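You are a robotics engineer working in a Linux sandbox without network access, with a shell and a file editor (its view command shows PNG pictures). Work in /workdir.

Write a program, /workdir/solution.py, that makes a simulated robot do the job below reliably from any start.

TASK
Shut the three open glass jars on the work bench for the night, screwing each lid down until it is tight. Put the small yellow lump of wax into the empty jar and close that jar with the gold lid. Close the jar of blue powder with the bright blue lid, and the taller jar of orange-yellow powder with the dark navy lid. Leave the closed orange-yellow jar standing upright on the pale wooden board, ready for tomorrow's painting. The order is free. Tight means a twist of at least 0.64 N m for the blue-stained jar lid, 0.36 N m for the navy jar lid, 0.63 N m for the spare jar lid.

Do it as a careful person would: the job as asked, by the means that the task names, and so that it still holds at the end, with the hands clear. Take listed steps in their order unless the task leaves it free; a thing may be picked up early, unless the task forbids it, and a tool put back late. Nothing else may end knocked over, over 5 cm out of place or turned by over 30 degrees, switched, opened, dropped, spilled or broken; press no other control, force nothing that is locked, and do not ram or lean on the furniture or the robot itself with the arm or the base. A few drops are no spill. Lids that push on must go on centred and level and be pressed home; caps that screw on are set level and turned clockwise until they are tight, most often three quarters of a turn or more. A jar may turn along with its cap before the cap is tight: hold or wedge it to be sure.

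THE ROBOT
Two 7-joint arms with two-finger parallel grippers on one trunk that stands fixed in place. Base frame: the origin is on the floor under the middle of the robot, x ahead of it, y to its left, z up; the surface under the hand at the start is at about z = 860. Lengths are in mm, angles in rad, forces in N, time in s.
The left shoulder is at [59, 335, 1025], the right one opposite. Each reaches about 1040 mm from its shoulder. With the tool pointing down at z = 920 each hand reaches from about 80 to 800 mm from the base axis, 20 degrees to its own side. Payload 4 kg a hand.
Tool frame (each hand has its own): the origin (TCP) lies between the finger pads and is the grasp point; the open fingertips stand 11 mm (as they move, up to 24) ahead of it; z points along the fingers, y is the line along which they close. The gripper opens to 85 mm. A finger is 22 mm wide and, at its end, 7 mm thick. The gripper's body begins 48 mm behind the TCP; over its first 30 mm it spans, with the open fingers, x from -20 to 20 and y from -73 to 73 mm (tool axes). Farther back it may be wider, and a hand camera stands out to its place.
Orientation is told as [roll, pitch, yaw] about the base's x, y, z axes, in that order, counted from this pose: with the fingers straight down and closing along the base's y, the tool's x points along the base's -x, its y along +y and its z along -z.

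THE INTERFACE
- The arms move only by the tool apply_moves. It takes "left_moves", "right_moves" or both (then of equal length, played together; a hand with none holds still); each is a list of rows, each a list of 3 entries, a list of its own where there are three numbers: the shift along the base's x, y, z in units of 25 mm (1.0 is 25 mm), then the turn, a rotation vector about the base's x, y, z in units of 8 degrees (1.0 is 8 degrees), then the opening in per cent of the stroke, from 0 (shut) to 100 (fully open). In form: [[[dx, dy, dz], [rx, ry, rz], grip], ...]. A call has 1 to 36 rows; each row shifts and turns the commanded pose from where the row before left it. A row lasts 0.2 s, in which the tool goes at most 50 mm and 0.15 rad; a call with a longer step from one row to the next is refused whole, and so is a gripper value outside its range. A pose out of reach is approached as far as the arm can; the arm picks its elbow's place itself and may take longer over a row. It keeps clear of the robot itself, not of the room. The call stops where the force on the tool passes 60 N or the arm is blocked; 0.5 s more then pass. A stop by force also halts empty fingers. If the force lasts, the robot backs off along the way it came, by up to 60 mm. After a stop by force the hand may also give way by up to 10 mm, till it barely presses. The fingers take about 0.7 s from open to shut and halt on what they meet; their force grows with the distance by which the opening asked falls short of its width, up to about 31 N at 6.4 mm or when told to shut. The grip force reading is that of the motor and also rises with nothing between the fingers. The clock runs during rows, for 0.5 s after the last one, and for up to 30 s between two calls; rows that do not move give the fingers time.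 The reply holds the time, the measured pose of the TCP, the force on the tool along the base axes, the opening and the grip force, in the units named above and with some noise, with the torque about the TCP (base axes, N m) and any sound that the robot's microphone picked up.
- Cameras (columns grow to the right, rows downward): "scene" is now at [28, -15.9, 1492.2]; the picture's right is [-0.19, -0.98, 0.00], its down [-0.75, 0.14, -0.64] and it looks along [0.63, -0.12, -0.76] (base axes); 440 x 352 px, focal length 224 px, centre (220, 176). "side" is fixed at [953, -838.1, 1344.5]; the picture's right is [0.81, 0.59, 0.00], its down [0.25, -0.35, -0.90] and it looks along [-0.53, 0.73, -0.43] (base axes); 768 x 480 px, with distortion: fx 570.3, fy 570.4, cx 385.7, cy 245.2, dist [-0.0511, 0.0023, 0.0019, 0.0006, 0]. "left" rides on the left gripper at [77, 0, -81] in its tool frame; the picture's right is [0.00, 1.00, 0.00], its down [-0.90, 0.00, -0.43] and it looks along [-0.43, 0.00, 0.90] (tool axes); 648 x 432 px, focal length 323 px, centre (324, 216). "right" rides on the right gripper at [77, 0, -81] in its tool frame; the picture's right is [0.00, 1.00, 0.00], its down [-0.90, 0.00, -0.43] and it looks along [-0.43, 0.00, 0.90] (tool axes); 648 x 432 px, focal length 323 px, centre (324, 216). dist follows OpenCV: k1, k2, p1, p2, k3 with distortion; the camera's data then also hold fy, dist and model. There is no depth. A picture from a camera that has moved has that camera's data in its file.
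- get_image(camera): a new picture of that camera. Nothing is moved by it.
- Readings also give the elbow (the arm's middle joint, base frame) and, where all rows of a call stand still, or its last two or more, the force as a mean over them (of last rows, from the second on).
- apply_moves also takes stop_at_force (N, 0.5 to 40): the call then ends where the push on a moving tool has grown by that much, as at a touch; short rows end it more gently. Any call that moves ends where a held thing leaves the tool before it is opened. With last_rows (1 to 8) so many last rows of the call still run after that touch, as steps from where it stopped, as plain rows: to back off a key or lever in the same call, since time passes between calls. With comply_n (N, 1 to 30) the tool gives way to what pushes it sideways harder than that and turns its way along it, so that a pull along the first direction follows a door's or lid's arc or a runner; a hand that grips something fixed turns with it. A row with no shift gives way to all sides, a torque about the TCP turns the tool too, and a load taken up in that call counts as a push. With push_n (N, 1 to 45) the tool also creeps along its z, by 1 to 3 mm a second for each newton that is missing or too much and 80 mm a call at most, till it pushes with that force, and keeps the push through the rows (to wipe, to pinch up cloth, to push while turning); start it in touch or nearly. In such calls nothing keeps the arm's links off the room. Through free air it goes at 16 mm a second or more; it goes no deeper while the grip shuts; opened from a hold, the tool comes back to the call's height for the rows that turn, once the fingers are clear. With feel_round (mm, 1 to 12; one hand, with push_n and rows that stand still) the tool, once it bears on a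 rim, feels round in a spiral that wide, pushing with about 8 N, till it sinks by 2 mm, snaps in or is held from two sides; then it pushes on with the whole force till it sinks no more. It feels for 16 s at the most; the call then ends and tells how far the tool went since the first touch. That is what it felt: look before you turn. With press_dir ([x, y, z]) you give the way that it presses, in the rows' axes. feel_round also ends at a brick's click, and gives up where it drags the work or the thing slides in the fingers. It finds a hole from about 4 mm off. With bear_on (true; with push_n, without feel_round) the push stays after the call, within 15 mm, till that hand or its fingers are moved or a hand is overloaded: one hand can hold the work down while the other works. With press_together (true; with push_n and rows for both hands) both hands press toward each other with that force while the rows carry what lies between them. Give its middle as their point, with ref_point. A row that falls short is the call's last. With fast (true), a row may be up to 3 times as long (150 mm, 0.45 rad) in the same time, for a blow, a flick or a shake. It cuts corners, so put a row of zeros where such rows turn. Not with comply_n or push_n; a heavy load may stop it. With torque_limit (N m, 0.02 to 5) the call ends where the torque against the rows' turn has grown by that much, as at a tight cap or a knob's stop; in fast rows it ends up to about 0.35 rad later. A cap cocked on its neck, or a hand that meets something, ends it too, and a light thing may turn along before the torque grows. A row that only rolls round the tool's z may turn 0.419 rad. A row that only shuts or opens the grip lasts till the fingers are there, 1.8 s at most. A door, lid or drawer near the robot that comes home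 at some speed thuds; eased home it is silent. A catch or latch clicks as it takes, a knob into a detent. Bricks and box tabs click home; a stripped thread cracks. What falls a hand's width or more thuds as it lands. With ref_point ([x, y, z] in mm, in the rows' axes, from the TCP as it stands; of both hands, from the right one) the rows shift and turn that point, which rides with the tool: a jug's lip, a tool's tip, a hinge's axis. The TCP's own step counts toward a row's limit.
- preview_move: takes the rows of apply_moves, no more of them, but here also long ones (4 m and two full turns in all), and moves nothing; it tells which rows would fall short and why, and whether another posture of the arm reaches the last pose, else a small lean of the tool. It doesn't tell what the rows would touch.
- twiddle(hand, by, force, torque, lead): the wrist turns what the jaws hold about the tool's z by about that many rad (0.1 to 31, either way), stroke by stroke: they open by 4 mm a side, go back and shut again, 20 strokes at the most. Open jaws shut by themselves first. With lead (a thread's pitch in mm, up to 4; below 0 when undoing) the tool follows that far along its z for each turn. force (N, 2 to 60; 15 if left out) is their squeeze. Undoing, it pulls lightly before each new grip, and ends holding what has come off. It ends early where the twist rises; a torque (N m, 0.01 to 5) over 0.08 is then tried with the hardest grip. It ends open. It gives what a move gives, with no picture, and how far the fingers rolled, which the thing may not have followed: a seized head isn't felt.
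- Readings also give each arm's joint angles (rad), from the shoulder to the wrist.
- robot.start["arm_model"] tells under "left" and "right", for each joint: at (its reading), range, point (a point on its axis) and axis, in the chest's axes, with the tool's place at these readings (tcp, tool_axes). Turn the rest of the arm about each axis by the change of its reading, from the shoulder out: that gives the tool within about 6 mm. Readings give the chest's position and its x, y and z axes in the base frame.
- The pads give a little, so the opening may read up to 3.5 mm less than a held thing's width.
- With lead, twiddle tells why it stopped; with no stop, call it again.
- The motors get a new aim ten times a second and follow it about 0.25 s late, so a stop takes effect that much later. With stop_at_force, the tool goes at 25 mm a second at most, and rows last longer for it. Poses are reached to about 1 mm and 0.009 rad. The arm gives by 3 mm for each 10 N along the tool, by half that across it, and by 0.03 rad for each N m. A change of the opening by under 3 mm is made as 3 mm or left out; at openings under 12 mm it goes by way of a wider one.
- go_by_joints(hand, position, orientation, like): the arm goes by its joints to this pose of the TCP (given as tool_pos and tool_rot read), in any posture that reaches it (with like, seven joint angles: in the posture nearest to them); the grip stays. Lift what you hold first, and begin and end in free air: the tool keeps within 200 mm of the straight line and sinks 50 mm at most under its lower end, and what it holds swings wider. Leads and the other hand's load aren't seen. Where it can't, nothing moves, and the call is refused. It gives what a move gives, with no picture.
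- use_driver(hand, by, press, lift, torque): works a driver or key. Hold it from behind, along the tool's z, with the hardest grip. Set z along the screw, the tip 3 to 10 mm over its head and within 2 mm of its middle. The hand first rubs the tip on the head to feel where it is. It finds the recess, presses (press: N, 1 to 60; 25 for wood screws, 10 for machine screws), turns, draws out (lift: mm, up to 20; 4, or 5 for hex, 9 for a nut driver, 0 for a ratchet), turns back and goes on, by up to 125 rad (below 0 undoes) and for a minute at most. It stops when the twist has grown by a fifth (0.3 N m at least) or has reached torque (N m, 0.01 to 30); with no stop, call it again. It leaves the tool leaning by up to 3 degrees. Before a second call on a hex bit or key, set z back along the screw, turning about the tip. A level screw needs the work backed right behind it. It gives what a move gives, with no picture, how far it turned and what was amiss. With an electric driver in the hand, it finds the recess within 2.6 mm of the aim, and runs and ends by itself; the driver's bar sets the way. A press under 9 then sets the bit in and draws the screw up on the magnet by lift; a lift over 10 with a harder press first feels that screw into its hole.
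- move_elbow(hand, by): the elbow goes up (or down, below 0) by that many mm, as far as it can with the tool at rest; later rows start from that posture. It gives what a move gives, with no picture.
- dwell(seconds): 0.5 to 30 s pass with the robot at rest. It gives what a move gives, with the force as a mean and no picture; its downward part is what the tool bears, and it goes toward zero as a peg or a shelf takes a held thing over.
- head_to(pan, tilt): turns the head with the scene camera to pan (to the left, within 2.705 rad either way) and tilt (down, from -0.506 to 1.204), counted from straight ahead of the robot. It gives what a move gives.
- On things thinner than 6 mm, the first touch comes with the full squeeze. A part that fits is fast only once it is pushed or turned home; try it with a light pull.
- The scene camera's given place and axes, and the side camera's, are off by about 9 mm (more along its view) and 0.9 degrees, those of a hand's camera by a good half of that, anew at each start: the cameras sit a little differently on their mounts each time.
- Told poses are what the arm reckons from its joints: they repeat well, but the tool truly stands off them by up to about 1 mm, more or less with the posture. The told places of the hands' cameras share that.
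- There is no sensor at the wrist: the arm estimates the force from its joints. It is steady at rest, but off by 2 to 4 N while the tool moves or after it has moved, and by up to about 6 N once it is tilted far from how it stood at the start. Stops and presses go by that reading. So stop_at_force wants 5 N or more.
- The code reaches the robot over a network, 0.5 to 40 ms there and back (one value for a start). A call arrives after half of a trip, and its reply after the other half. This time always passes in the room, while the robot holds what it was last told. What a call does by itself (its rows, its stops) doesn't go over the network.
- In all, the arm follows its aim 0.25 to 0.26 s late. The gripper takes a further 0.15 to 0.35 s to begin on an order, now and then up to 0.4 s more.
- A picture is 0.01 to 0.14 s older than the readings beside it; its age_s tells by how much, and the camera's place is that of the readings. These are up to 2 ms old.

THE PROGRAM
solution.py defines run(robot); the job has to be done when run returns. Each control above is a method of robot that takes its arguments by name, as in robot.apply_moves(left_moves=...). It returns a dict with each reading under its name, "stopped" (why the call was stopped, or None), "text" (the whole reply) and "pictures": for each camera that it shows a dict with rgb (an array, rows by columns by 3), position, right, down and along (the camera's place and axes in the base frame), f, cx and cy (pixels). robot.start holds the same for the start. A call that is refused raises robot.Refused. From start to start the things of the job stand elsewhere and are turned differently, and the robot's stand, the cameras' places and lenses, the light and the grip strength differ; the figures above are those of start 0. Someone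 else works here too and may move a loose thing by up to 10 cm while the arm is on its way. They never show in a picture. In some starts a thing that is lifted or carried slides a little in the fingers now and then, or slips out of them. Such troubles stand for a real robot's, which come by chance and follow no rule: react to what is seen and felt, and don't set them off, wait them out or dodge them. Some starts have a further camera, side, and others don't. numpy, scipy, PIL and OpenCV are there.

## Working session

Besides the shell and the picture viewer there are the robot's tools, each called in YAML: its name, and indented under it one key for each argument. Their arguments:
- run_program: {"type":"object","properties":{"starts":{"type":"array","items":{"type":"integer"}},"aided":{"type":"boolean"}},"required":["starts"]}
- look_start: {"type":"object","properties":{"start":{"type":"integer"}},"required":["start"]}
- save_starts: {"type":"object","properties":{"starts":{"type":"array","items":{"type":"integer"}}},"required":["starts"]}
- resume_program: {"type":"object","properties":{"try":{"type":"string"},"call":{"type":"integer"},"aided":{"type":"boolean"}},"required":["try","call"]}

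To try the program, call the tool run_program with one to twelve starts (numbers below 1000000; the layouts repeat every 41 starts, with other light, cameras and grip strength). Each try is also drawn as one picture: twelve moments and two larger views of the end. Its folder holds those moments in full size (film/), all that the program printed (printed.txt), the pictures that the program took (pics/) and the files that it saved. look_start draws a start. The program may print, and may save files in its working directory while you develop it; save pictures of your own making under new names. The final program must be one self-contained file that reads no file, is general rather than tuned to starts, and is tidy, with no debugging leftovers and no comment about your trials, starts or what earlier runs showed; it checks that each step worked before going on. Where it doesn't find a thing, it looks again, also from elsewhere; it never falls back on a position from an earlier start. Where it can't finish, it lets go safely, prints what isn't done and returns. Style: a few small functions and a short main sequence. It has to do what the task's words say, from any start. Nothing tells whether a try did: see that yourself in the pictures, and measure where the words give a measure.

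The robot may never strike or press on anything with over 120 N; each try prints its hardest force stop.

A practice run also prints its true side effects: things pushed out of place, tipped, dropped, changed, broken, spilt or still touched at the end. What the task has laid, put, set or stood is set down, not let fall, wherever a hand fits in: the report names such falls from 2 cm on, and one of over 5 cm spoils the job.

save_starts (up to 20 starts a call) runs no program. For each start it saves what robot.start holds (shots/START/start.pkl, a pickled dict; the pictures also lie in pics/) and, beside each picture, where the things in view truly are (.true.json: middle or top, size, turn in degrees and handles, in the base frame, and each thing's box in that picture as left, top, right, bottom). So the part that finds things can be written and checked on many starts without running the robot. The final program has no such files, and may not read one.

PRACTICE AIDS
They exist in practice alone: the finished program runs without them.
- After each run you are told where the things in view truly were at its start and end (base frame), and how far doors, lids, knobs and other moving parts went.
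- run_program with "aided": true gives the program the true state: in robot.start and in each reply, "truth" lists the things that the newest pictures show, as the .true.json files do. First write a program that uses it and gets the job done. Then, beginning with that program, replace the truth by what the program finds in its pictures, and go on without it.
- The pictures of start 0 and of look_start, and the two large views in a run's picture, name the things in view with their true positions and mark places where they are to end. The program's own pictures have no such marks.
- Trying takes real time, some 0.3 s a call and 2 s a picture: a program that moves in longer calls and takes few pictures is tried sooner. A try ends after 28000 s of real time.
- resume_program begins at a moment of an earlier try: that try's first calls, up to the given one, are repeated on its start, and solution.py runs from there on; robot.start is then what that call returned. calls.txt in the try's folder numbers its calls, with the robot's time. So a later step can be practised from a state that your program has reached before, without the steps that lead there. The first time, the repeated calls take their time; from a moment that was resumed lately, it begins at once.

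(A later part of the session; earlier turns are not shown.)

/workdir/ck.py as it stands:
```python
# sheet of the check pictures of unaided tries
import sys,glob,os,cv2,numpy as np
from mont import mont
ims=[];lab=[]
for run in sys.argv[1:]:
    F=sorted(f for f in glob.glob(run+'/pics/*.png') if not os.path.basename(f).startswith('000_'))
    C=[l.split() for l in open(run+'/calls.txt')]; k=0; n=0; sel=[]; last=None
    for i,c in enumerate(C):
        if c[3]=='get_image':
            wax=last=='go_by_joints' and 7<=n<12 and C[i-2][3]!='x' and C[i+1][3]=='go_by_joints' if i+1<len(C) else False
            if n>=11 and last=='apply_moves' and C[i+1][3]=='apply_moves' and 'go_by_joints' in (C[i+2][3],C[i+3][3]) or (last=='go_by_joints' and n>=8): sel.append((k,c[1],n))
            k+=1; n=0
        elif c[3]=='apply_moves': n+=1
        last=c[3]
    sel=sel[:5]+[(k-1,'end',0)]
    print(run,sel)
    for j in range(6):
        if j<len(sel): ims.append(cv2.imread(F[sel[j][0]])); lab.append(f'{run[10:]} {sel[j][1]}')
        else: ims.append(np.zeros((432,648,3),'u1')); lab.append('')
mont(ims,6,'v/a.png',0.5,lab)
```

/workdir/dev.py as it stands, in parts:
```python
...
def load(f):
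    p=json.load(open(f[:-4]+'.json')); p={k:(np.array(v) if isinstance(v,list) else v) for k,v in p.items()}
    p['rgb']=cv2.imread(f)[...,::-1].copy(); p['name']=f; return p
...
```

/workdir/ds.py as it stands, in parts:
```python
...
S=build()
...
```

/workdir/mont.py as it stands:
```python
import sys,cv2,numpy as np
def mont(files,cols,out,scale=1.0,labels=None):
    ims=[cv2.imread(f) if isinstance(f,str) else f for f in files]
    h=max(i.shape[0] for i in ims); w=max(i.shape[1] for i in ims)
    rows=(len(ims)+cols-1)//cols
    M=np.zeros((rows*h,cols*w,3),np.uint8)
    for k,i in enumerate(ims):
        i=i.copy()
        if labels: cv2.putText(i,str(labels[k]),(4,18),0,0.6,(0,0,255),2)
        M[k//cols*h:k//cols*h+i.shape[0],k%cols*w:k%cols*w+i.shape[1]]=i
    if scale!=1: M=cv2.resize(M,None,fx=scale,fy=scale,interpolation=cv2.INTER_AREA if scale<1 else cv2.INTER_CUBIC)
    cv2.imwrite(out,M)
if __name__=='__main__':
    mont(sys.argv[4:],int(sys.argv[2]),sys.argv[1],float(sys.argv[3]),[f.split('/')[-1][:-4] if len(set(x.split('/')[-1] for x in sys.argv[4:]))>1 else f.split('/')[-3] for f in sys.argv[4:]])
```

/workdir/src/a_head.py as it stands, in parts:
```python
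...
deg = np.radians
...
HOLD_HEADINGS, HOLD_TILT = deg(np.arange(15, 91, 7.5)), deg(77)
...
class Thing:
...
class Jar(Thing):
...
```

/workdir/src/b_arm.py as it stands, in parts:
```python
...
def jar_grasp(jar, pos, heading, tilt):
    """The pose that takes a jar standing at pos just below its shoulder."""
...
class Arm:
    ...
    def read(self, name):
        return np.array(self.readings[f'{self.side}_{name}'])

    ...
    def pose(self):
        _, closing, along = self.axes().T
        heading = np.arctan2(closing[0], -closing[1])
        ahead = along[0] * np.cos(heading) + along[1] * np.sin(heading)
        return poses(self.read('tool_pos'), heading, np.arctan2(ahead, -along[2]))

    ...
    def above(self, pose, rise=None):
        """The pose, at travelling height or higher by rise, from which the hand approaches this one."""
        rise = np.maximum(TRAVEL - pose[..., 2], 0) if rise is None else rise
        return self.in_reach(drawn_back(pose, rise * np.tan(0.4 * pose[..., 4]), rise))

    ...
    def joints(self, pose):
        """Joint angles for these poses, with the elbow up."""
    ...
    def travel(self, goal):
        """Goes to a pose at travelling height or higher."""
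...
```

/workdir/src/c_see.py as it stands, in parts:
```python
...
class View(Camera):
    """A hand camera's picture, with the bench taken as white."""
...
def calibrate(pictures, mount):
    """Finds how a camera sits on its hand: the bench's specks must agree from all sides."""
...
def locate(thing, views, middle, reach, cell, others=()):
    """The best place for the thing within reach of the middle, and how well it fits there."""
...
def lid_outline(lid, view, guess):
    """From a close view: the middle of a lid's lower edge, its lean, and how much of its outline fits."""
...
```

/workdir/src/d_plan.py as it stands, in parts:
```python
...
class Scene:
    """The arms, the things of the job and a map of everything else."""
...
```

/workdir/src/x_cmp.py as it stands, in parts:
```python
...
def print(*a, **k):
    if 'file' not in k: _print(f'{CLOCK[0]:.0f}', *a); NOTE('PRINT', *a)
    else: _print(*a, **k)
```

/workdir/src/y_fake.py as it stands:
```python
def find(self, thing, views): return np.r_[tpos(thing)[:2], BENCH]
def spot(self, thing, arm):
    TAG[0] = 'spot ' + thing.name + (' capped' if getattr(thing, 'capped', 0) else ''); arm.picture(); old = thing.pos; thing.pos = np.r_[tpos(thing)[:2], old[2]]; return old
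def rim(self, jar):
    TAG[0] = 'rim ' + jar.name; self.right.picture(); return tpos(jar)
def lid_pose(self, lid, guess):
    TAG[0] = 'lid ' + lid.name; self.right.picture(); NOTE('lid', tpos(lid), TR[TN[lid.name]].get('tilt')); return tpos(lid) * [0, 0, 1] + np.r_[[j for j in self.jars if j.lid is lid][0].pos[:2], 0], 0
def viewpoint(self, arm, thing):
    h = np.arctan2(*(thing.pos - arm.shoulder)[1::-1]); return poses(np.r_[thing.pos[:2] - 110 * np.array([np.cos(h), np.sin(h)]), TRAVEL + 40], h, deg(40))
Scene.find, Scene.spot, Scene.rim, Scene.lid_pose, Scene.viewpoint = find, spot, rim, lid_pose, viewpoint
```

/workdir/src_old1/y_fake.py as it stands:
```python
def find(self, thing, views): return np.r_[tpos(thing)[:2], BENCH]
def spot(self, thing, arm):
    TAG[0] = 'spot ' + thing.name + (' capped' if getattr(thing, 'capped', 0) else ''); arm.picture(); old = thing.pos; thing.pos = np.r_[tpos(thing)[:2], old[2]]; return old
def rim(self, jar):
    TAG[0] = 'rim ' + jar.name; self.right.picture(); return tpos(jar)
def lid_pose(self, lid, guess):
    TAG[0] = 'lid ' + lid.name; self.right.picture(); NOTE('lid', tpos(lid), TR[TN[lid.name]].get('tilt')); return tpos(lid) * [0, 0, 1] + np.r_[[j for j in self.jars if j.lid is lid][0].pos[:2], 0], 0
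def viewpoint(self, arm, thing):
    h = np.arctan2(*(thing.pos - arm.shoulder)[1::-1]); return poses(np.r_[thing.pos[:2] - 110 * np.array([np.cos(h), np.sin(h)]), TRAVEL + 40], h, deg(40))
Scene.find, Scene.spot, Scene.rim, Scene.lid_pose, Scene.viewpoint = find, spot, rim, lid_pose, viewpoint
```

View /workdir/v/a.png

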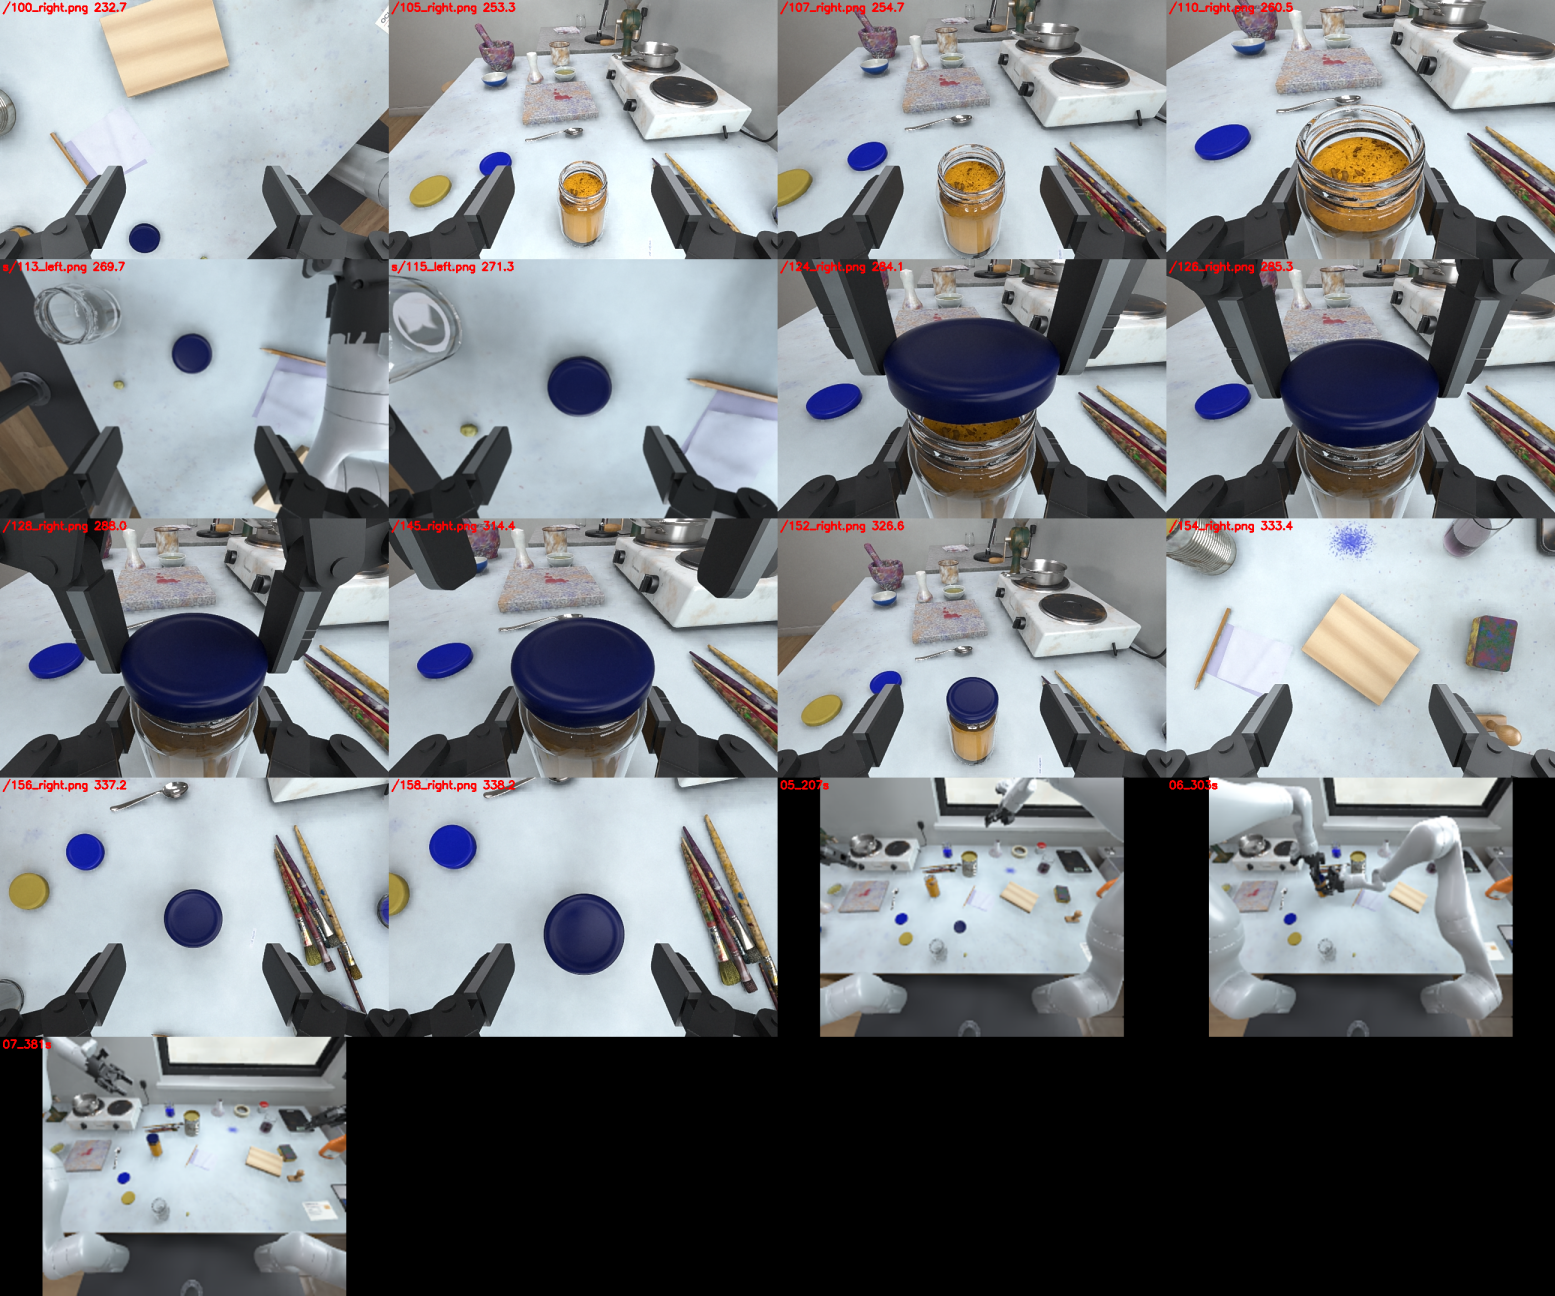

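```bash
cd /workdir && cat mk.sh; ls src; cat lg.sh; for f in runs/0[12]*_start*/printed.txt runs/030*/printed.txt; do n=$(grep -c "slid down" $f); m=$(grep -c "slipped out\|left the tool" $f); [ $((n+m)) -gt 0 ] && echo "$f slid $n slipped $m"; done; sed -n 1,60p src/*dev* 2>/dev/null | head -80
```

```text
#!/bin/bash
cd /workdir/src
case $1 in
 fake) cat a_head.py b_arm.py c_see.py d_plan.py e_job.py z_truth.py y_fake.py > ../solution.py;;
 log) cat a_head.py b_arm.py c_see.py d_plan.py e_job.py z_truth.py x_cmp.py > ../solution.py;;
 final) cat a_head.py b_arm.py c_see.py d_plan.py e_job.py > ../solution.py;;
esac
python -m py_compile ../solution.py && wc -l ../solution.py
a_head.py
b_arm.py
c_see.py
d_plan.py
e_job.py
x_cmp.py
y_fake.py
z_truth.py
#!/bin/bash
# lg.sh run t0 t1
awk -v a=$2 -v b=$3 '$1+0>=a && $1+0<=b' runs/$1/log.txt | sed -E 's/ G [0-9.-]+//; s/ q \[[^]]*\]//; s/the force on the tool changed.*/TOUCH/; s/; the commanded.*//' | cut -c1-${4:-210}
runs/010_start0/printed.txt slid 0 slipped 1
runs/020_start2/printed.txt slid 0 slipped 1
runs/020_start48/printed.txt slid 0 slipped 2
runs/022_start10/printed.txt slid 0 slipped 1
runs/023_start14/printed.txt slid 1 slipped 1
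runs/023_start17/printed.txt slid 1 slipped 0
runs/023_start19/printed.txt slid 1 slipped 2
runs/024_start24/printed.txt slid 1 slipped 0
runs/024_start25/printed.txt slid 0 slipped 1
runs/024_start29/printed.txt slid 1 slipped 0
runs/030_start31/printed.txt slid 2 slipped 0
runs/030_start34/printed.txt slid 1 slipped 1
runs/030_start36/printed.txt slid 1 slipped 1
runs/030_start39/printed.txt slid 2 slipped 1
runs/030_start40/printed.txt slid 2 slipped 0
```

```bash
cd /workdir && python - <<'E'
import cv2,glob,json,numpy as np
from mont import mont
r='runs/030_start36/'
F=sorted(f for f in glob.glob(r+'pics/*.png') if '/000_' not in f)
print(len(F))
E
python ck.py runs/030_start3[0-5]
```

```text
116
runs/030_start30 [(25, '205.2', 15), (36, '298.9', 9), (45, '369.9', 17), (55, '458.7', 22), (58, 'end', 0)]
runs/030_start31 [(16, '133.8', 8), (41, '326.7', 27), (55, '452.9', 9), (66, '550.4', 37), (70, '601.8', 14), (128, 'end', 0)]
runs/030_start32 [(22, '177.2', 15), (33, '275.8', 9), (42, '352.4', 20), (56, '469.9', 18), (62, 'end', 0)]
runs/030_start33 [(26, '216.6', 20), (40, '335.8', 9), (51, '417.2', 25), (64, '523.4', 16), (67, 'end', 0)]
runs/030_start34 [(16, '137.3', 9), (47, '350.0', 25), (61, '459.2', 9), (70, '591.2', 66), (74, '640.9', 13), (102, 'end', 0)]
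runs/030_start35 [(25, '208.5', 18), (36, '301.9', 9), (50, '399.1', 34), (66, '526.1', 26), (72, 'end', 0)]
```

View /workdir/v/a.png

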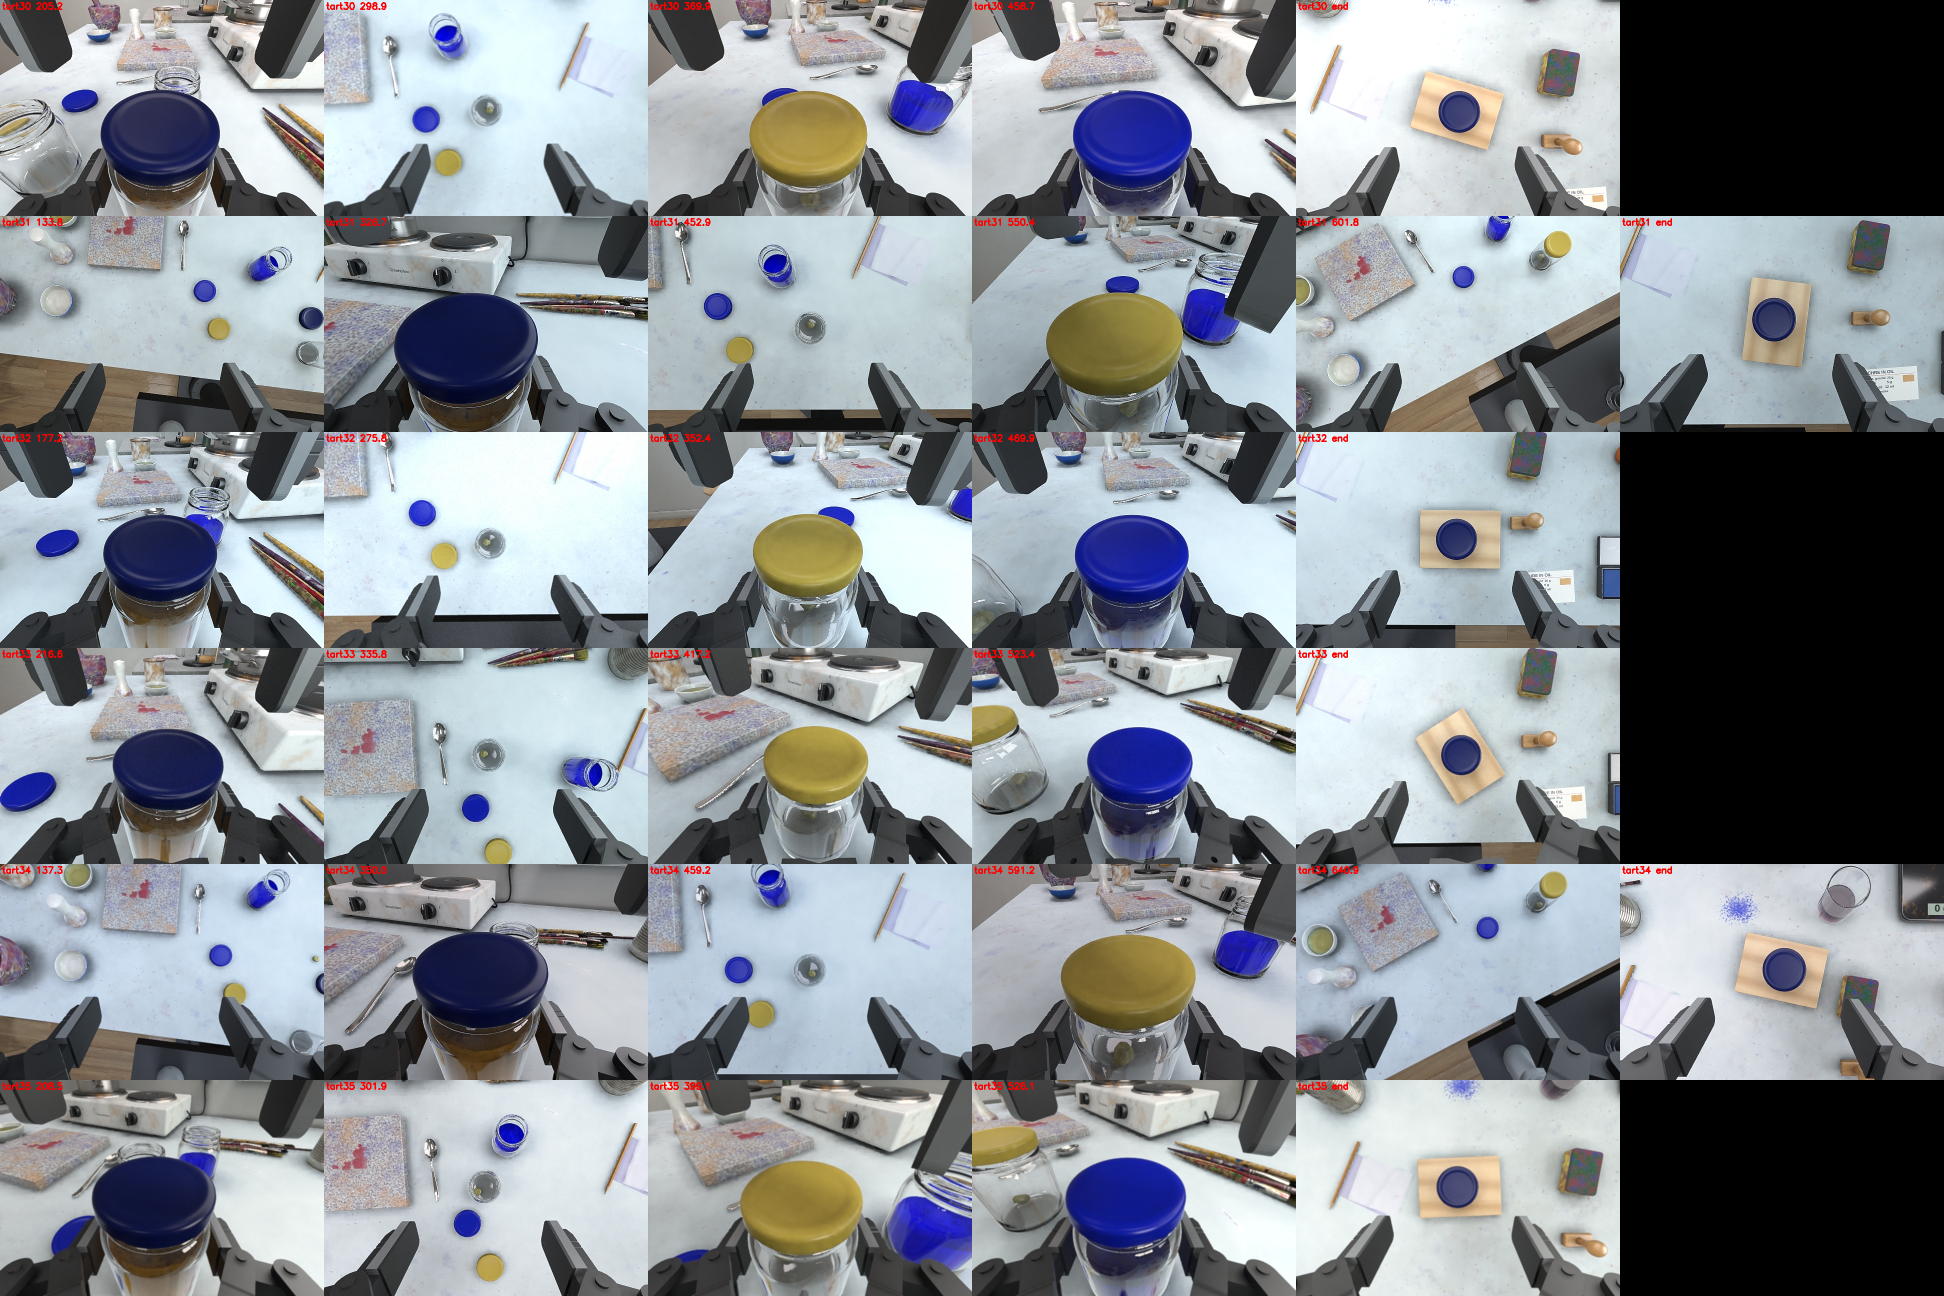

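```bash
cd /workdir && cp solution.py final_v030.py && cat > solution.py <<'E'
def run(robot):
    s = robot.start
    print({k: s[k] for k in ('right_tool_pos', 'right_tool_rot', 'right_finger_gap', 'right_grip_force', 'right_wrist_force')})
    robot.get_image(camera='right')
    robot.get_image(camera='scene')
E
for r in 023_start14 023_start17 023_start19 024_start24 024_start29; do echo == $r; grep -n "slid down" -B7 runs/$r/log.txt | sed -E 's/ G [0-9.-]+//; s/ q \[[^]]*\]//' | cut -c1-190 | head -12; done
```

```text
== 023_start14
126- 238.3 r apply 2 [536.2, 148.8, 972.3] [30.0, 15.0] gap 65.5 F [0.2, -0.5, -2.3] 
127- 238.3    ~ ochre pigment jar [539.0, 150.0, 918.0] -> [539.0, 150.0, 943.0] -49.0 0
128- 238.3    ~ navy jar lid [539.0, 150.0, 973.0] -> [539.0, 150.0, 998.0] 171.0 0
129- 240.7 r apply 7 [434.4, 57.0, 994.2] [30.0, 15.0] gap 60.0 F [-0.4, 0.8, 2.3] 
130- 240.7    ~ ochre pigment jar [539.0, 150.0, 943.0] -> [448.0, 65.0, 918.0] -64.0 0
131- 240.7    ~ navy jar lid [539.0, 150.0, 998.0] -> [448.0, 65.0, 973.0] 157.0 0
132- 241.8 r apply 3 [434.3, 56.6, 994.7] [30.0, 15.0] gap 59.7 F [-0.8, 0.0, 4.5] 
133: 241.8 PRINT While trying to stand the orange-yellow jar on the board: the orange-yellow jar slid down in the fingers.
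== 023_start17
117- 236.4   LOC spot empty jar | empty jar [339.0, 51.4, 860.0] fit 0.99 err [-0.0, -2.6, 0.0]
118- 237.7 l apply 3 [338.9, 51.5, 992.6] [-30.0, -0.0] gap 85.2 F [-0.7, 0.2, -1.4] 
119- 237.7   LOC spot empty jar | empty jar [339.7, 51.4, 860.0] fit 0.96 err [0.7, -2.6, 0.0]
120- 241.4 l apply 15 [340.5, 51.2, 922.1] [-30.0, -0.0] gap 85.2 F [0.3, 0.9, -0.7] 
121- 243.1 l apply 3 [340.5, 51.2, 922.5] [-30.0, -0.0] gap 66.8 F [0.3, 1.1, -0.7] 
122- 244.5 l apply 2 [340.3, 51.3, 948.2] [-30.0, -0.0] gap 56.4 F [-0.3, 0.1, -0.1] stopped in row 2 (left hand): the held thing left the tool; the commanded pose is now the 
123- 245.6 l apply 3 [340.0, 51.1, 948.8] [-30.0, -0.0] gap 54.8 F [-0.6, 0.0, 0.7] 
124: 245.6 PRINT While trying to put the wax into the empty jar: the empty jar slid down in the fingers.
== 023_start19
365- 679.9    ~ spare jar [404.0, 35.0, 903.0] -> [404.0, 36.0, 928.0] 158.0 0
366- 679.9    ~ spare jar lid [404.0, 35.0, 943.0] -> [404.0, 36.0, 969.0] -171.0 0
367- 681.2 l apply 3 [356.5, 5.8, 946.9] [-70.0, -0.0] gap 60.9 F [-0.8, -0.2, 3.8] 
368- 681.2    ~ wax lump [426.0, 38.0, 895.0] -> [379.0, 15.0, 871.0] -100.0 2
369- 681.2    ~ spare jar [404.0, 36.0, 928.0] -> [357.0, 11.0, 904.0] 158.0 2
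370- 681.2    ~ spare jar lid [404.0, 36.0, 969.0] -> [356.0, 11.0, 944.0] -171.0 2
371- 682.3 l apply 3 [356.4, 5.9, 947.1] [-70.0, -0.0] gap 60.9 F [-0.6, -0.2, 1.8] 
372: 682.3 PRINT While trying to put the jar with the wax back: the empty jar slid down in the fingers.
== 024_start24
358- 517.5   LOC spot blue jar capped | blue jar [461.4, 166.8, 860.0] fit 0.96 err [-0.6, 0.8, 0.0]
359- 518.7 l apply 3 [456.8, 175.4, 988.0] [-60.0, 15.0] gap 85.1 F [1.4, 0.7, -0.7] 
360- 518.7   LOC spot blue jar capped | blue jar [461.4, 166.5, 860.0] fit 0.97 err [-0.6, 0.5, 0.0]
361- 522.1 l apply 14 [461.2, 168.3, 919.8] [-60.0, 15.0] gap 85.1 F [0.5, 1.5, -0.5] 
362- 523.7 l apply 3 [461.2, 167.9, 920.2] [-60.0, 15.0] gap 66.5 F [0.5, 1.5, -0.6] 
363- 525.6 l apply 2 [461.1, 168.4, 945.5] [-60.0, 15.0] gap 62.1 F [1.1, 3.0, -1.5] 
364- 526.7 l apply 3 [461.1, 168.4, 945.5] [-60.0, 15.0] gap 62.1 F [1.0, 3.0, -1.4] 
365: 526.7 PRINT While trying to put the blue jar back: the blue jar slid down in the fingers.
== 024_start29
113- 219.8 r apply 2 [626.0, 26.4, 974.3] [40.0, 15.0] gap 66.9 F [0.2, -1.1, -2.7] 
114- 219.8    ~ ochre pigment jar [627.0, 28.0, 918.0] -> [628.0, 27.0, 943.0] -107.0 0
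115- 219.8    ~ navy jar lid [627.0, 28.0, 973.0] -> [627.0, 28.0, 999.0] 177.0 0
116- 222.3 r apply 6 [504.6, 9.9, 992.1] [40.0, 15.0] gap 60.8 F [2.3, -1.0, 2.0] 
117- 222.3    ~ ochre pigment jar [628.0, 27.0, 943.0] -> [521.0, 24.0, 918.0] -114.0 1
118- 222.3    ~ navy jar lid [627.0, 28.0, 999.0] -> [520.0, 24.0, 974.0] 171.0 1
119- 223.4 r apply 3 [504.6, 10.0, 992.1] [40.0, 15.0] gap 60.8 F [2.2, -0.8, 2.1] 
120: 223.4 PRINT While trying to stand the orange-yellow jar on the board: the orange-yellow jar slid down in the fingers.
```

resume_program:
  try: "030_start36"
  call: 133
  aided: true

```text
start 36: the program ran to its end; ended at 352 s after 2 calls; force stops 0; side effects: panel was pushed out of place; ochre jar is still touched; ochre jar/cap is still touched; picture: runs/031_start36/film.png
truly, at the start (base frame, mm): wax lump middle [211.0, 20.0, 865.0], turned -22.0 degrees; spare jar middle [220.0, 133.0, 903.0], turned 173.0 degrees; blue pigment jar middle [870.0, 162.0, 903.0], turned -132.0 degrees; ochre pigment jar middle [462.0, 191.0, 918.0], turned 131.0 degrees; birch painting panel middle [520.0, -278.0, 869.0], turned -126.0 degrees; blue-stained jar lid middle [380.0, 350.0, 865.0], turned -90.0 degrees; spare jar lid middle [280.0, 300.0, 865.0], turned -90.0 degrees; navy jar lid middle [340.0, 50.0, 865.0], turned -90.0 degrees; pigment spoon middle [500.0, 425.0, 867.0], turned 5.0 degrees; white tissue middle [497.0, -74.0, 861.0], its own corners [[468.0, 0.0, 861.0], [427.0, -112.0, 860.0], [525.0, -148.0, 860.0], [566.0, -36.0, 862.0]], 100% lying open; lilac tissue middle [499.0, -53.0, 860.0], its own corners [[477.0, 24.0, 860.0], [426.0, -85.0, 860.0], [521.0, -129.0, 860.0], [572.0, -21.0, 860.0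]], 100% lying open; pencil middle [521.0, 8.0, 863.0], turned 157.0 degrees; granite grinding slab middle [515.0, 585.0, 870.0], turned -87.0 degrees; right hot plate heat dial middle [699.0, 475.0, 903.0], turned to 210.0 degrees (shut 210.0, open 0.0)
truly, at the end (base frame, mm): wax lump middle [211.0, 20.0, 865.0], turned -22.0 degrees; spare jar middle [220.0, 133.0, 903.0], turned 173.0 degrees; blue pigment jar middle [870.0, 162.0, 903.0], turned -132.0 degrees; ochre pigment jar middle [523.0, -277.0, 933.0], turned 130.0 degrees; birch painting panel middle [501.0, -403.0, 869.0], turned -118.0 degrees; navy jar lid middle [524.0, -278.0, 988.0], turned -179.0 degrees; white tissue middle [497.0, -74.0, 861.0], its own corners [[468.0, 0.0, 861.0], [427.0, -112.0, 860.0], [525.0, -148.0, 860.0], [566.0, -36.0, 862.0]], 100% lying open; lilac tissue middle [499.0, -53.0, 860.0], its own corners [[477.0, 24.0, 860.0], [426.0, -85.0, 860.0], [521.0, -129.0, 860.0], [572.0, -21.0, 860.0]], 100% lying open; sponge middle [535.0, -544.0, 876.0]; batch stamp middle [380.0, -520.0, 899.0], turned -90.0 degrees; pencil middle [521.0, 8.0, 863.0], turned 157.0 degrees; blue-stained jar lid middle [380.0, 350.0, 865.0], turned -90.0 degrees; tin of yellow wax middle [711.0, 8.0, 918.0], turned -90.0 degrees; spare jar lid middle [280.0, 300.0, 865.0], turned -90.0 degrees; pigment spoon middle [500.0, 425.0, 867.0], turned 5.0 degrees; masking tape middle [900.0, -350.0, 872.0], turned -90.0 degrees
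truly, parts that move: right hot plate heat dial turns from 210 (shut) to 0 (open) degrees: 210 at the start, 210 to 210 on the way, 210 at the end; timer dial turns from 0 (shut) to 355 (open) degrees: 0 at the start, 0 to 0 on the way, 0 at the end
{'right_tool_pos': [522.8, -278.5, 990.1], 'right_tool_rot': [0.003, 0.527, -1.747], 'right_finger_gap': 63.7, 'right_grip_force': 31.2, 'right_wrist_force': [-0.4, 0.1, -0.7]}
```

```bash
cd /workdir && python - <<'E'
import cv2,glob,json,numpy as np
from mont import mont
r='runs/030_start31/'
F=sorted(f for f in glob.glob(r+'pics/*.png') if '/000_' not in f)
C=[l.split() for l in open(r+'calls.txt')]
G=[c for c in C if c[3]=='get_image']
ims=[];lab=[]
for f,g in zip(F,G):
    if 735<float(g[1])<830:
        d=json.load(open(f[:-4]+'.json'))
        print(f[-14:],g[:2],np.round(d['position']),np.round(d['along'],2))
        ims.append(cv2.imread(f));lab.append(f[-14:]+' '+g[1])
mont(ims[:20],5,'v/a.png',0.55,lab)
E
python - <<'E'
import re,glob,numpy as np
# gap changes while a jar is carried
out=[]
for f in sorted(glob.glob('/workdir/runs/02[234]_start*/log.txt')):
    held={}
    for l in open(f):
        m=re.match(r'\s*([\d.]+) ([lr]) apply (\d+) \[([^\]]*)\] \[([^\]]*)\] gap ([\d.]+)',l)
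        if not m: continue
        t,s,n,p,_,g=m.groups(); g=float(g); p=np.array(eval(p))
        if s in held:
            g0,p0=held[s]
            if g>g0+2 or g<20: del held[s]
            else: out.append((round(g-g0,1),f[14:25],t,g0))
        elif 64.5<g<70 and n=='3': held[s]=(g,p)
d=np.array([o[0] for o in out]); print(len(d),np.histogram(d,[-20,-5,-4,-3,-2.5,-2,-1.5,-1,-.5,0,.5,1,2]))
print([o for o in out if -4<o[0]<-1])
E
```

```text
/400_right.png ['355', '735.8'] [ 583.   95. 1002.] [ 0.29  0.72 -0.63]
s/402_left.png ['357', '741.5'] [ 578.  358. 1152.] [-0.28 -0.33 -0.9 ]
s/404_left.png ['359', '743.1'] [ 577.  360. 1032.] [-0.28 -0.33 -0.9 ]
/412_right.png ['367', '754.7'] [ 582.   95. 1002.] [ 0.29  0.72 -0.63]
/414_right.png ['369', '755.9'] [ 582.   95. 1002.] [ 0.29  0.72 -0.63]
/417_right.png ['371', '758.0'] [ 582.   95. 1002.] [ 0.29  0.72 -0.63]
/420_right.png ['374', '760.0'] [ 582.   95. 1002.] [ 0.29  0.72 -0.63]
/422_right.png ['376', '761.8'] [ 582.   95. 1002.] [ 0.29  0.72 -0.63]
/424_right.png ['378', '765.8'] [ 583.   95. 1002.] [ 0.3   0.72 -0.63]
/427_right.png ['381', '767.6'] [ 582.   95. 1002.] [ 0.29  0.72 -0.63]
/429_right.png ['383', '768.8'] [ 583.   95. 1002.] [ 0.29  0.72 -0.63]
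/431_right.png ['385', '770.6'] [ 583.   95. 1002.] [ 0.29  0.72 -0.63]
/433_right.png ['387', '774.5'] [ 583.   95. 1002.] [ 0.29  0.72 -0.63]
s/451_left.png ['404', '805.8'] [ 398.  395. 1309.] [ 0.04 -0.01 -1.  ]
s/453_left.png ['406', '808.7'] [ 526.  382. 1282.] [ 0.41 -0.03 -0.91]
s/455_left.png ['408', '812.5'] [ 653.  323. 1260.] [ 0.13 -0.48 -0.87]
s/457_left.png ['410', '818.7'] [ 745.  120. 1252.] [ 0.24 -0.04 -0.97]
s/459_left.png ['412', '823.1'] [ 576.   89. 1272.] [ 0.27  0.19 -0.94]
s/461_left.png ['413', '823.2'] [ 576.   89. 1272.] [ 0.27  0.19 -0.94]
s/463_left.png ['415', '825.4'] [ 417.  251. 1210.] [-0.06 -0.17 -0.98]
514 (array([ 18,   3,   0,   5,   0,   0,   3,  15,  22, 444,   0,   0]), array([-20. ,  -5. ,  -4. ,  -3. ,  -2.5,  -2. ,  -1.5,  -1. ,  -0.5,
         0. ,   0.5,   1. ,   2. ]))
[(-2.7, '022_start10', '557.5', 66.7), (-2.7, '022_start10', '558.9', 66.7), (-2.7, '022_start10', '560.8', 66.7), (-2.7, '022_start10', '561.5', 66.7), (-2.7, '022_start10', '562.7', 66.7), (-1.4, '023_start23', '247.2', 66.9), (-1.4, '023_start23', '249.1', 66.9), (-1.4, '023_start23', '251.5', 66.9)]
```

View /workdir/v/a.png

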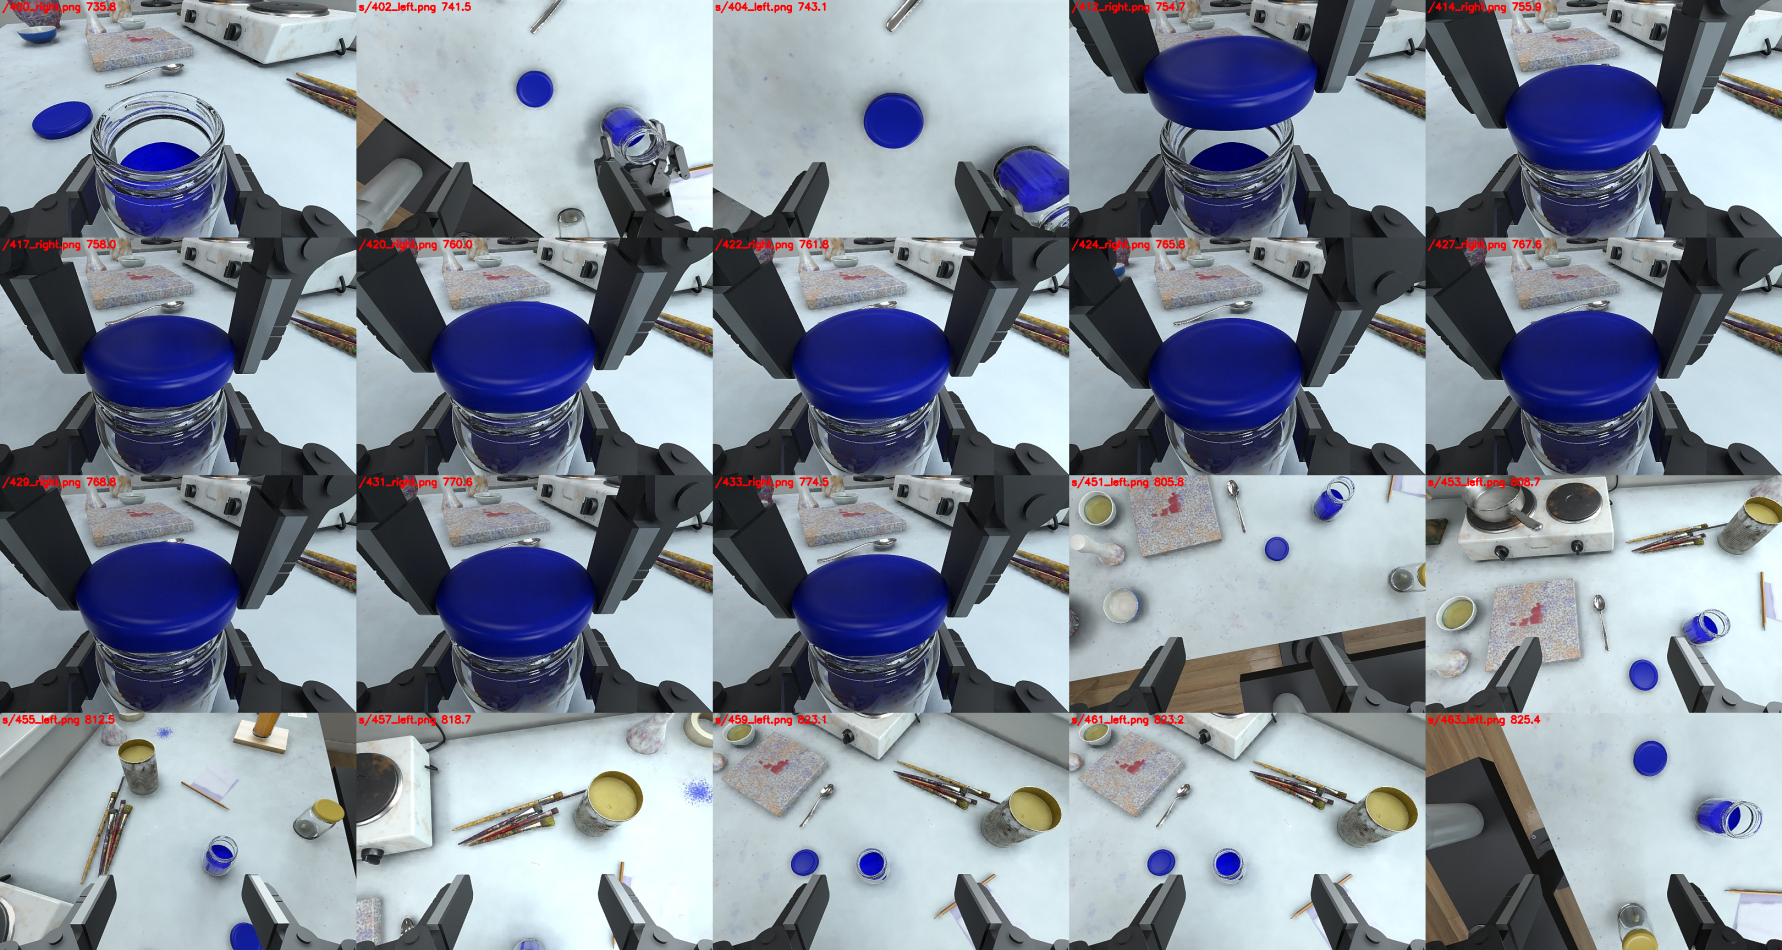

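```bash
cd /workdir && ./mk.sh final >/dev/null && cat ds.py | head -30 && cat > an2.py <<'E'
import sys,glob,json,cv2,numpy as np,importlib.util
import solution as S
def P(f):
    d=json.load(open(f[:-4]+'.json')); d={k:(np.array(v) if isinstance(v,list) else v) for k,v in d.items()}; d['rgb']=cv2.imread(f)[...,::-1].copy(); return d
def pics(run):
    F=sorted(f for f in glob.glob(run+'/pics/*.png') if '/000_' not in f)
    C=[l.split() for l in open(run+'/calls.txt')]
    G=[c for c in C if c[3]=='get_image']
    return [(float(g[1]),f) for f,g in zip(F,G)]
if __name__=='__main__':
    L=pics('runs/030_start31')
    R=[f for t,f in L if 640<t<700 and 'right' in f][:7]; print([(t,f[-13:]) for t,f in L if 600<t<740])
    m=S.calibrate([P(f) for f in R],np.zeros(6)); print(m[:3].round(1),np.degrees(m[3:]).round(2))
    jar=S.Jar('blue jar',33.5,86,S.BLUE,lid=S.Thing('l',31,10,S.BLUE),filled=35); jar.pos=np.array([605,155,860.])
    for t,f in L:
        if 730<t<737 or 895<t<925 and 'right' in f: print(t,f[-13:],S.locate(jar,[S.View(P(f),m)],jar.pos,12,0.25))
    z=[966,950,941,950,941,941,950,950,941,941]
    for (t,f),z in zip([(t,f) for t,f in L if 750<t<780],z):
        p,l,a=S.lid_outline(jar.lid,S.View(P(f),m),np.array([605,155,z])); print(t,f[-13:],p.round(1),np.degrees(l).round(1),round(a,2))
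    print([(t,f[-13:]) for t,f in L if 880<t])
E
python an2.py
```

```text
import os,time,sys,glob,pickle,json,cv2,numpy as np
from mont import mont
import types
def build(parts=('a_head','b_arm','c_see','d_plan','e_job')):
    m=types.ModuleType('S'); sys.modules['S']=m
    exec(compile(''.join(open(f'/workdir/src/{p}.py').read() for p in parts),'S','exec'),m.__dict__); return m
S=build()
TN = {'wax': 'wax lump', 'board': 'birch painting panel', 'orange-yellow jar': 'ochre pigment jar', 'blue jar': 'blue pigment jar', 'empty jar': 'spare jar', 'navy lid': 'navy jar lid', 'bright blue lid': 'blue-stained jar lid', 'gold lid': 'spare jar lid'}
HT={'wax':10,'board':18,'orange-yellow jar':116,'blue jar':86,'empty jar':86}
def shots(run):
    L=pickle.load(open(f'{run}/shots.pkl','rb'))
    F=sorted(f for f in glob.glob(f'{run}/pics/*.png') if not os.path.basename(f).startswith('000_'))
    if len(F)!=len(L): print('count',run,len(F),len(L))
    last={s['side']:s['mount'] for s in L}
    for s,f in zip(L,F):
        s['file']=f; s['run']=run
        if s['tag']=='survey': s['mount']=last[s['side']]
    return L[:len(F)]
def pic(s): return dict(s['pic'],rgb=cv2.imread(s['file'])[...,::-1].copy())
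def view(s): return S.View(pic(s),s['mount'])
def tp(s,name):
    t=s['truth'][TN[name]]; return np.r_[t['centre'][:2],t['centre'][2]-HT.get(name,10)/2]
def scene():
    class R: start=pickle.load(open('/workdir/shots/0/start.pkl','rb'))
    return S.Scene(R)
[(601.8, '/346_left.png'), (604.2, '/348_left.png'), (608.4, '/350_left.png'), (612.9, '/352_left.png'), (618.3, '/354_left.png'), (628.1, '/356_left.png'), (638.5, '/359_left.png'), (649.3, '362_right.png'), (652.1, '364_right.png'), (652.1, '366_right.png'), (655.9, '368_right.png'), (659.3, '370_right.png'), (668.8, '372_right.png'), (679.5, '375_right.png'), (696.6, '/378_left.png'), (697.8, '/380_left.png'), (713.7, '/391_left.png'), (728.4, '395_right.png'), (729.8, '397_right.png'), (735.8, '400_right.png')]
[ 9.  -1.2  9. ] [-0.65  0.11  0.33]
735.8 400_right.png (array([608.1343984 , 158.65226053, 860.        ]), 0.7832814455032349)
895.7 485_right.png (array([608.31103158, 157.55416672, 860.        ]), 0.9737390279769897)
901.9 488_right.png (array([608.14032412, 158.67201442, 860.        ]), 0.7952752113342285)
922.8 500_right.png (array([608.90044891, 157.65077814, 860.        ]), 0.13154613971710205)
924.0 502_right.png (array([616.87961894, 161.27986973, 860.        ]), 0.13274012506008148)
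754.7 412_right.png [613.5 161.5 963.6] [-0.4  0.3] 1.0
755.9 414_right.png [610.6 158.6 950.2] [-0.1  0.4] 0.92
758.0 417_right.png [608.5 156.1 945.7] [-2.7 -0.5] 0.43
760.0 420_right.png [609.6 156.7 951.3] [ 0.1 -0.6] 0.92
761.8 422_right.png [609.8 156.5 947.9] [-0.3 -0.4] 0.95
765.8 424_right.png [608.9 155.6 943. ] [-0.4  0.4] 0.92
767.6 427_right.png [607.9 156.4 946.6] [-0.3  0.6] 0.93
768.8 429_right.png [609.7 156.3 950. ] [-0.6  0.6] 0.92
770.6 431_right.png [609.9 156.4 947.3] [-0.5  0.8] 0.92
774.5 433_right.png [609.6 156.5 945.8] [-5.8  2. ] 0.9
[(894.2, '483_right.png'), (895.7, '485_right.png'), (901.9, '488_right.png'), (909.5, '/490_left.png'), (911.1, '/492_left.png'), (922.8, '500_right.png'), (924.0, '502_right.png'), (925.2, '504_right.png'), (928.0, '506_right.png'), (970.3, '540_right.png'), (981.4, '547_right.png'), (988.1, '549_right.png'), (988.2, '550_right.png')]
```

```bash
cd /workdir && cat > an3.py <<'E'
from an2 import *
for run in sys.argv[1:]:
    L=pics(run); C=[l.split() for l in open(run+'/calls.txt')]
    side=['left' if 'left' in f else 'right' for t,f in L]
    # surveys: 7 left then 7 right
    k=0; ml=mr=np.zeros(6)
    while k+14<=len(L):
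        if side[k:k+14]==['left']*7+['right']*7 and L[k+13][0]-L[k][0]<110 and (k+14==len(L) or True) and all(np.array(P(f)['position'])[2]>1150 for t,f in L[k:k+14]):
            ml=S.calibrate([P(f) for t,f in L[k:k+7]],ml); mr=S.calibrate([P(f) for t,f in L[k+7:k+14]],mr)
            print(run[5:],L[k][0],'L',ml[:3].round(1),np.degrees(ml[3:]).round(2),'R',mr[:3].round(1),np.degrees(mr[3:]).round(2),'dups',[round(L[i][0]) for i in range(k,k+13) if L[i+1][0]-L[i][0]<0.5]); k+=14
        else: k+=1
E
python an3.py runs/030_start3[1469] runs/030_start40
```

```text
030_start31 12.0 L [-0.9 -5.8 -0.8] [0.14 0.1  0.16] R [8.6 1.5 8.9] [-0.27  0.12  0.19] dups []
030_start31 133.8 L [-0.9 -6.2 -0.4] [0.06 0.09 0.24] R [7.8 2.3 9.2] [-0.13  0.2   0.18] dups [137]
030_start31 601.8 L [-0.5 -5.2 -0.6] [0.2  0.07 0.25] R [ 9.  -1.5  8.9] [-0.68  0.11  0.34] dups [652]
030_start31 805.8 L [ 0.4 -5.7 -1.6] [ 0.17 -0.09  0.21] R [8.2 2.2 9.2] [-0.13  0.14  0.14] dups [823]
030_start34 12.2 L [1.7 5.3 3. ] [0.21 0.21 0.08] R [ 3.   7.3 10.4] [ 0.71 -0.07 -0.43] dups []
030_start34 137.3 L [0.9 4.1 3.2] [ 0.03  0.32 -0.06] R [ 2.9  6.6 10.7] [ 0.65 -0.07 -0.45] dups []
030_start34 640.9 L [1.7 3.6 2.6] [-0.02  0.19  0.1 ] R [ 3.7  7.5 10.1] [ 0.78 -0.17 -0.43] dups []
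030_start36 17.0 L [ 2.6 -0.1 -6.8] [ 0.06  0.05 -0.14] R [ 0.   0.6 -1.8] [ 0.11 -0.03  0.05] dups []
030_start36 142.9 L [ 2.9  0.2 -6.2] [0.1  0.09 0.13] R [ 0.5  0.1 -2. ] [ 0.09 -0.08 -0.01] dups []
030_start36 374.2 L [ 2.6 -0.2 -7.6] [0.11 0.16 0.02] R [ 0.3  0.4 -1.9] [ 0.08 -0.04  0.03] dups []
030_start36 541.1 L [ 2.4 -0.1 -6.9] [ 0.08  0.15 -0.03] R [ 0.1 -0.1 -2.3] [ 0.03 -0.04 -0.01] dups []
030_start39 12.4 L [ 3.2 -3.4  3.5] [ 0.57  0.66 -0.15] R [-5.4 -5.4 -5.9] [0.27 0.07 0.12] dups []
030_start39 432.6 L [ 3.9 -3.9  3.4] [ 0.49  0.54 -0.09] R [-5.  -5.  -5.6] [0.24 0.02 0.15] dups []
030_start39 562.9 L [ 4.1 -3.5  3.8] [ 0.52  0.54 -0.05] R [-5.4 -5.3 -5.1] [0.22 0.01 0.11] dups []
030_start39 819.5 L [ 5.  -3.   3.6] [ 0.61  0.41 -0.08] R [-4.9 -5.5 -5.4] [ 0.21 -0.02  0.14] dups []
030_start40 12.5 L [ 4.5  0.3 -5.5] [0.35 0.41 0.24] R [-1.9 -3.4  3.6] [-0.08 -0.35 -0.4 ] dups []
030_start40 296.6 L [ 3.2  2.1 -5.4] [0.54 0.55 0.16] R [-2.5 -3.8  3.3] [-0.1  -0.27 -0.39] dups []
030_start40 423.2 L [ 5.  -0.9 -5.2] [0.17 0.38 0.28] R [-1.9 -2.9  3.2] [-0.01 -0.36 -0.35] dups []
```

```bash
cd /workdir && ./mk.sh final >/dev/null && cat >> solution.py <<'E'


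def run(robot):
    scene = Scene(robot)
    arm = scene.right
    print(arm.pose(), arm.read('joint angles'), arm.joints(arm.pose()).round(2))
    jar = scene.tall
    def go(goal):
        try:
            t = arm.readings['time']
            arm.travel(goal)
            print('ok', goal.round(2), round(arm.readings['time'] - t, 1), arm.read('joint angles'), arm.joints(goal).round(2))
            return True
        except robot.Refused as e:
            print('refused', goal.round(2), e)
    for h in (82.5, 82.5, 75, 90, 67.5):
        goal = arm.above(jar_grasp(jar, np.array([540, 210, 860.]), deg(h), HOLD_TILT))
        if not go(goal) and not go(goal):
            go((arm.pose() + goal) / 2)
            go(goal)
        go(arm.stations[0])
E
```

```text
(no output)
```

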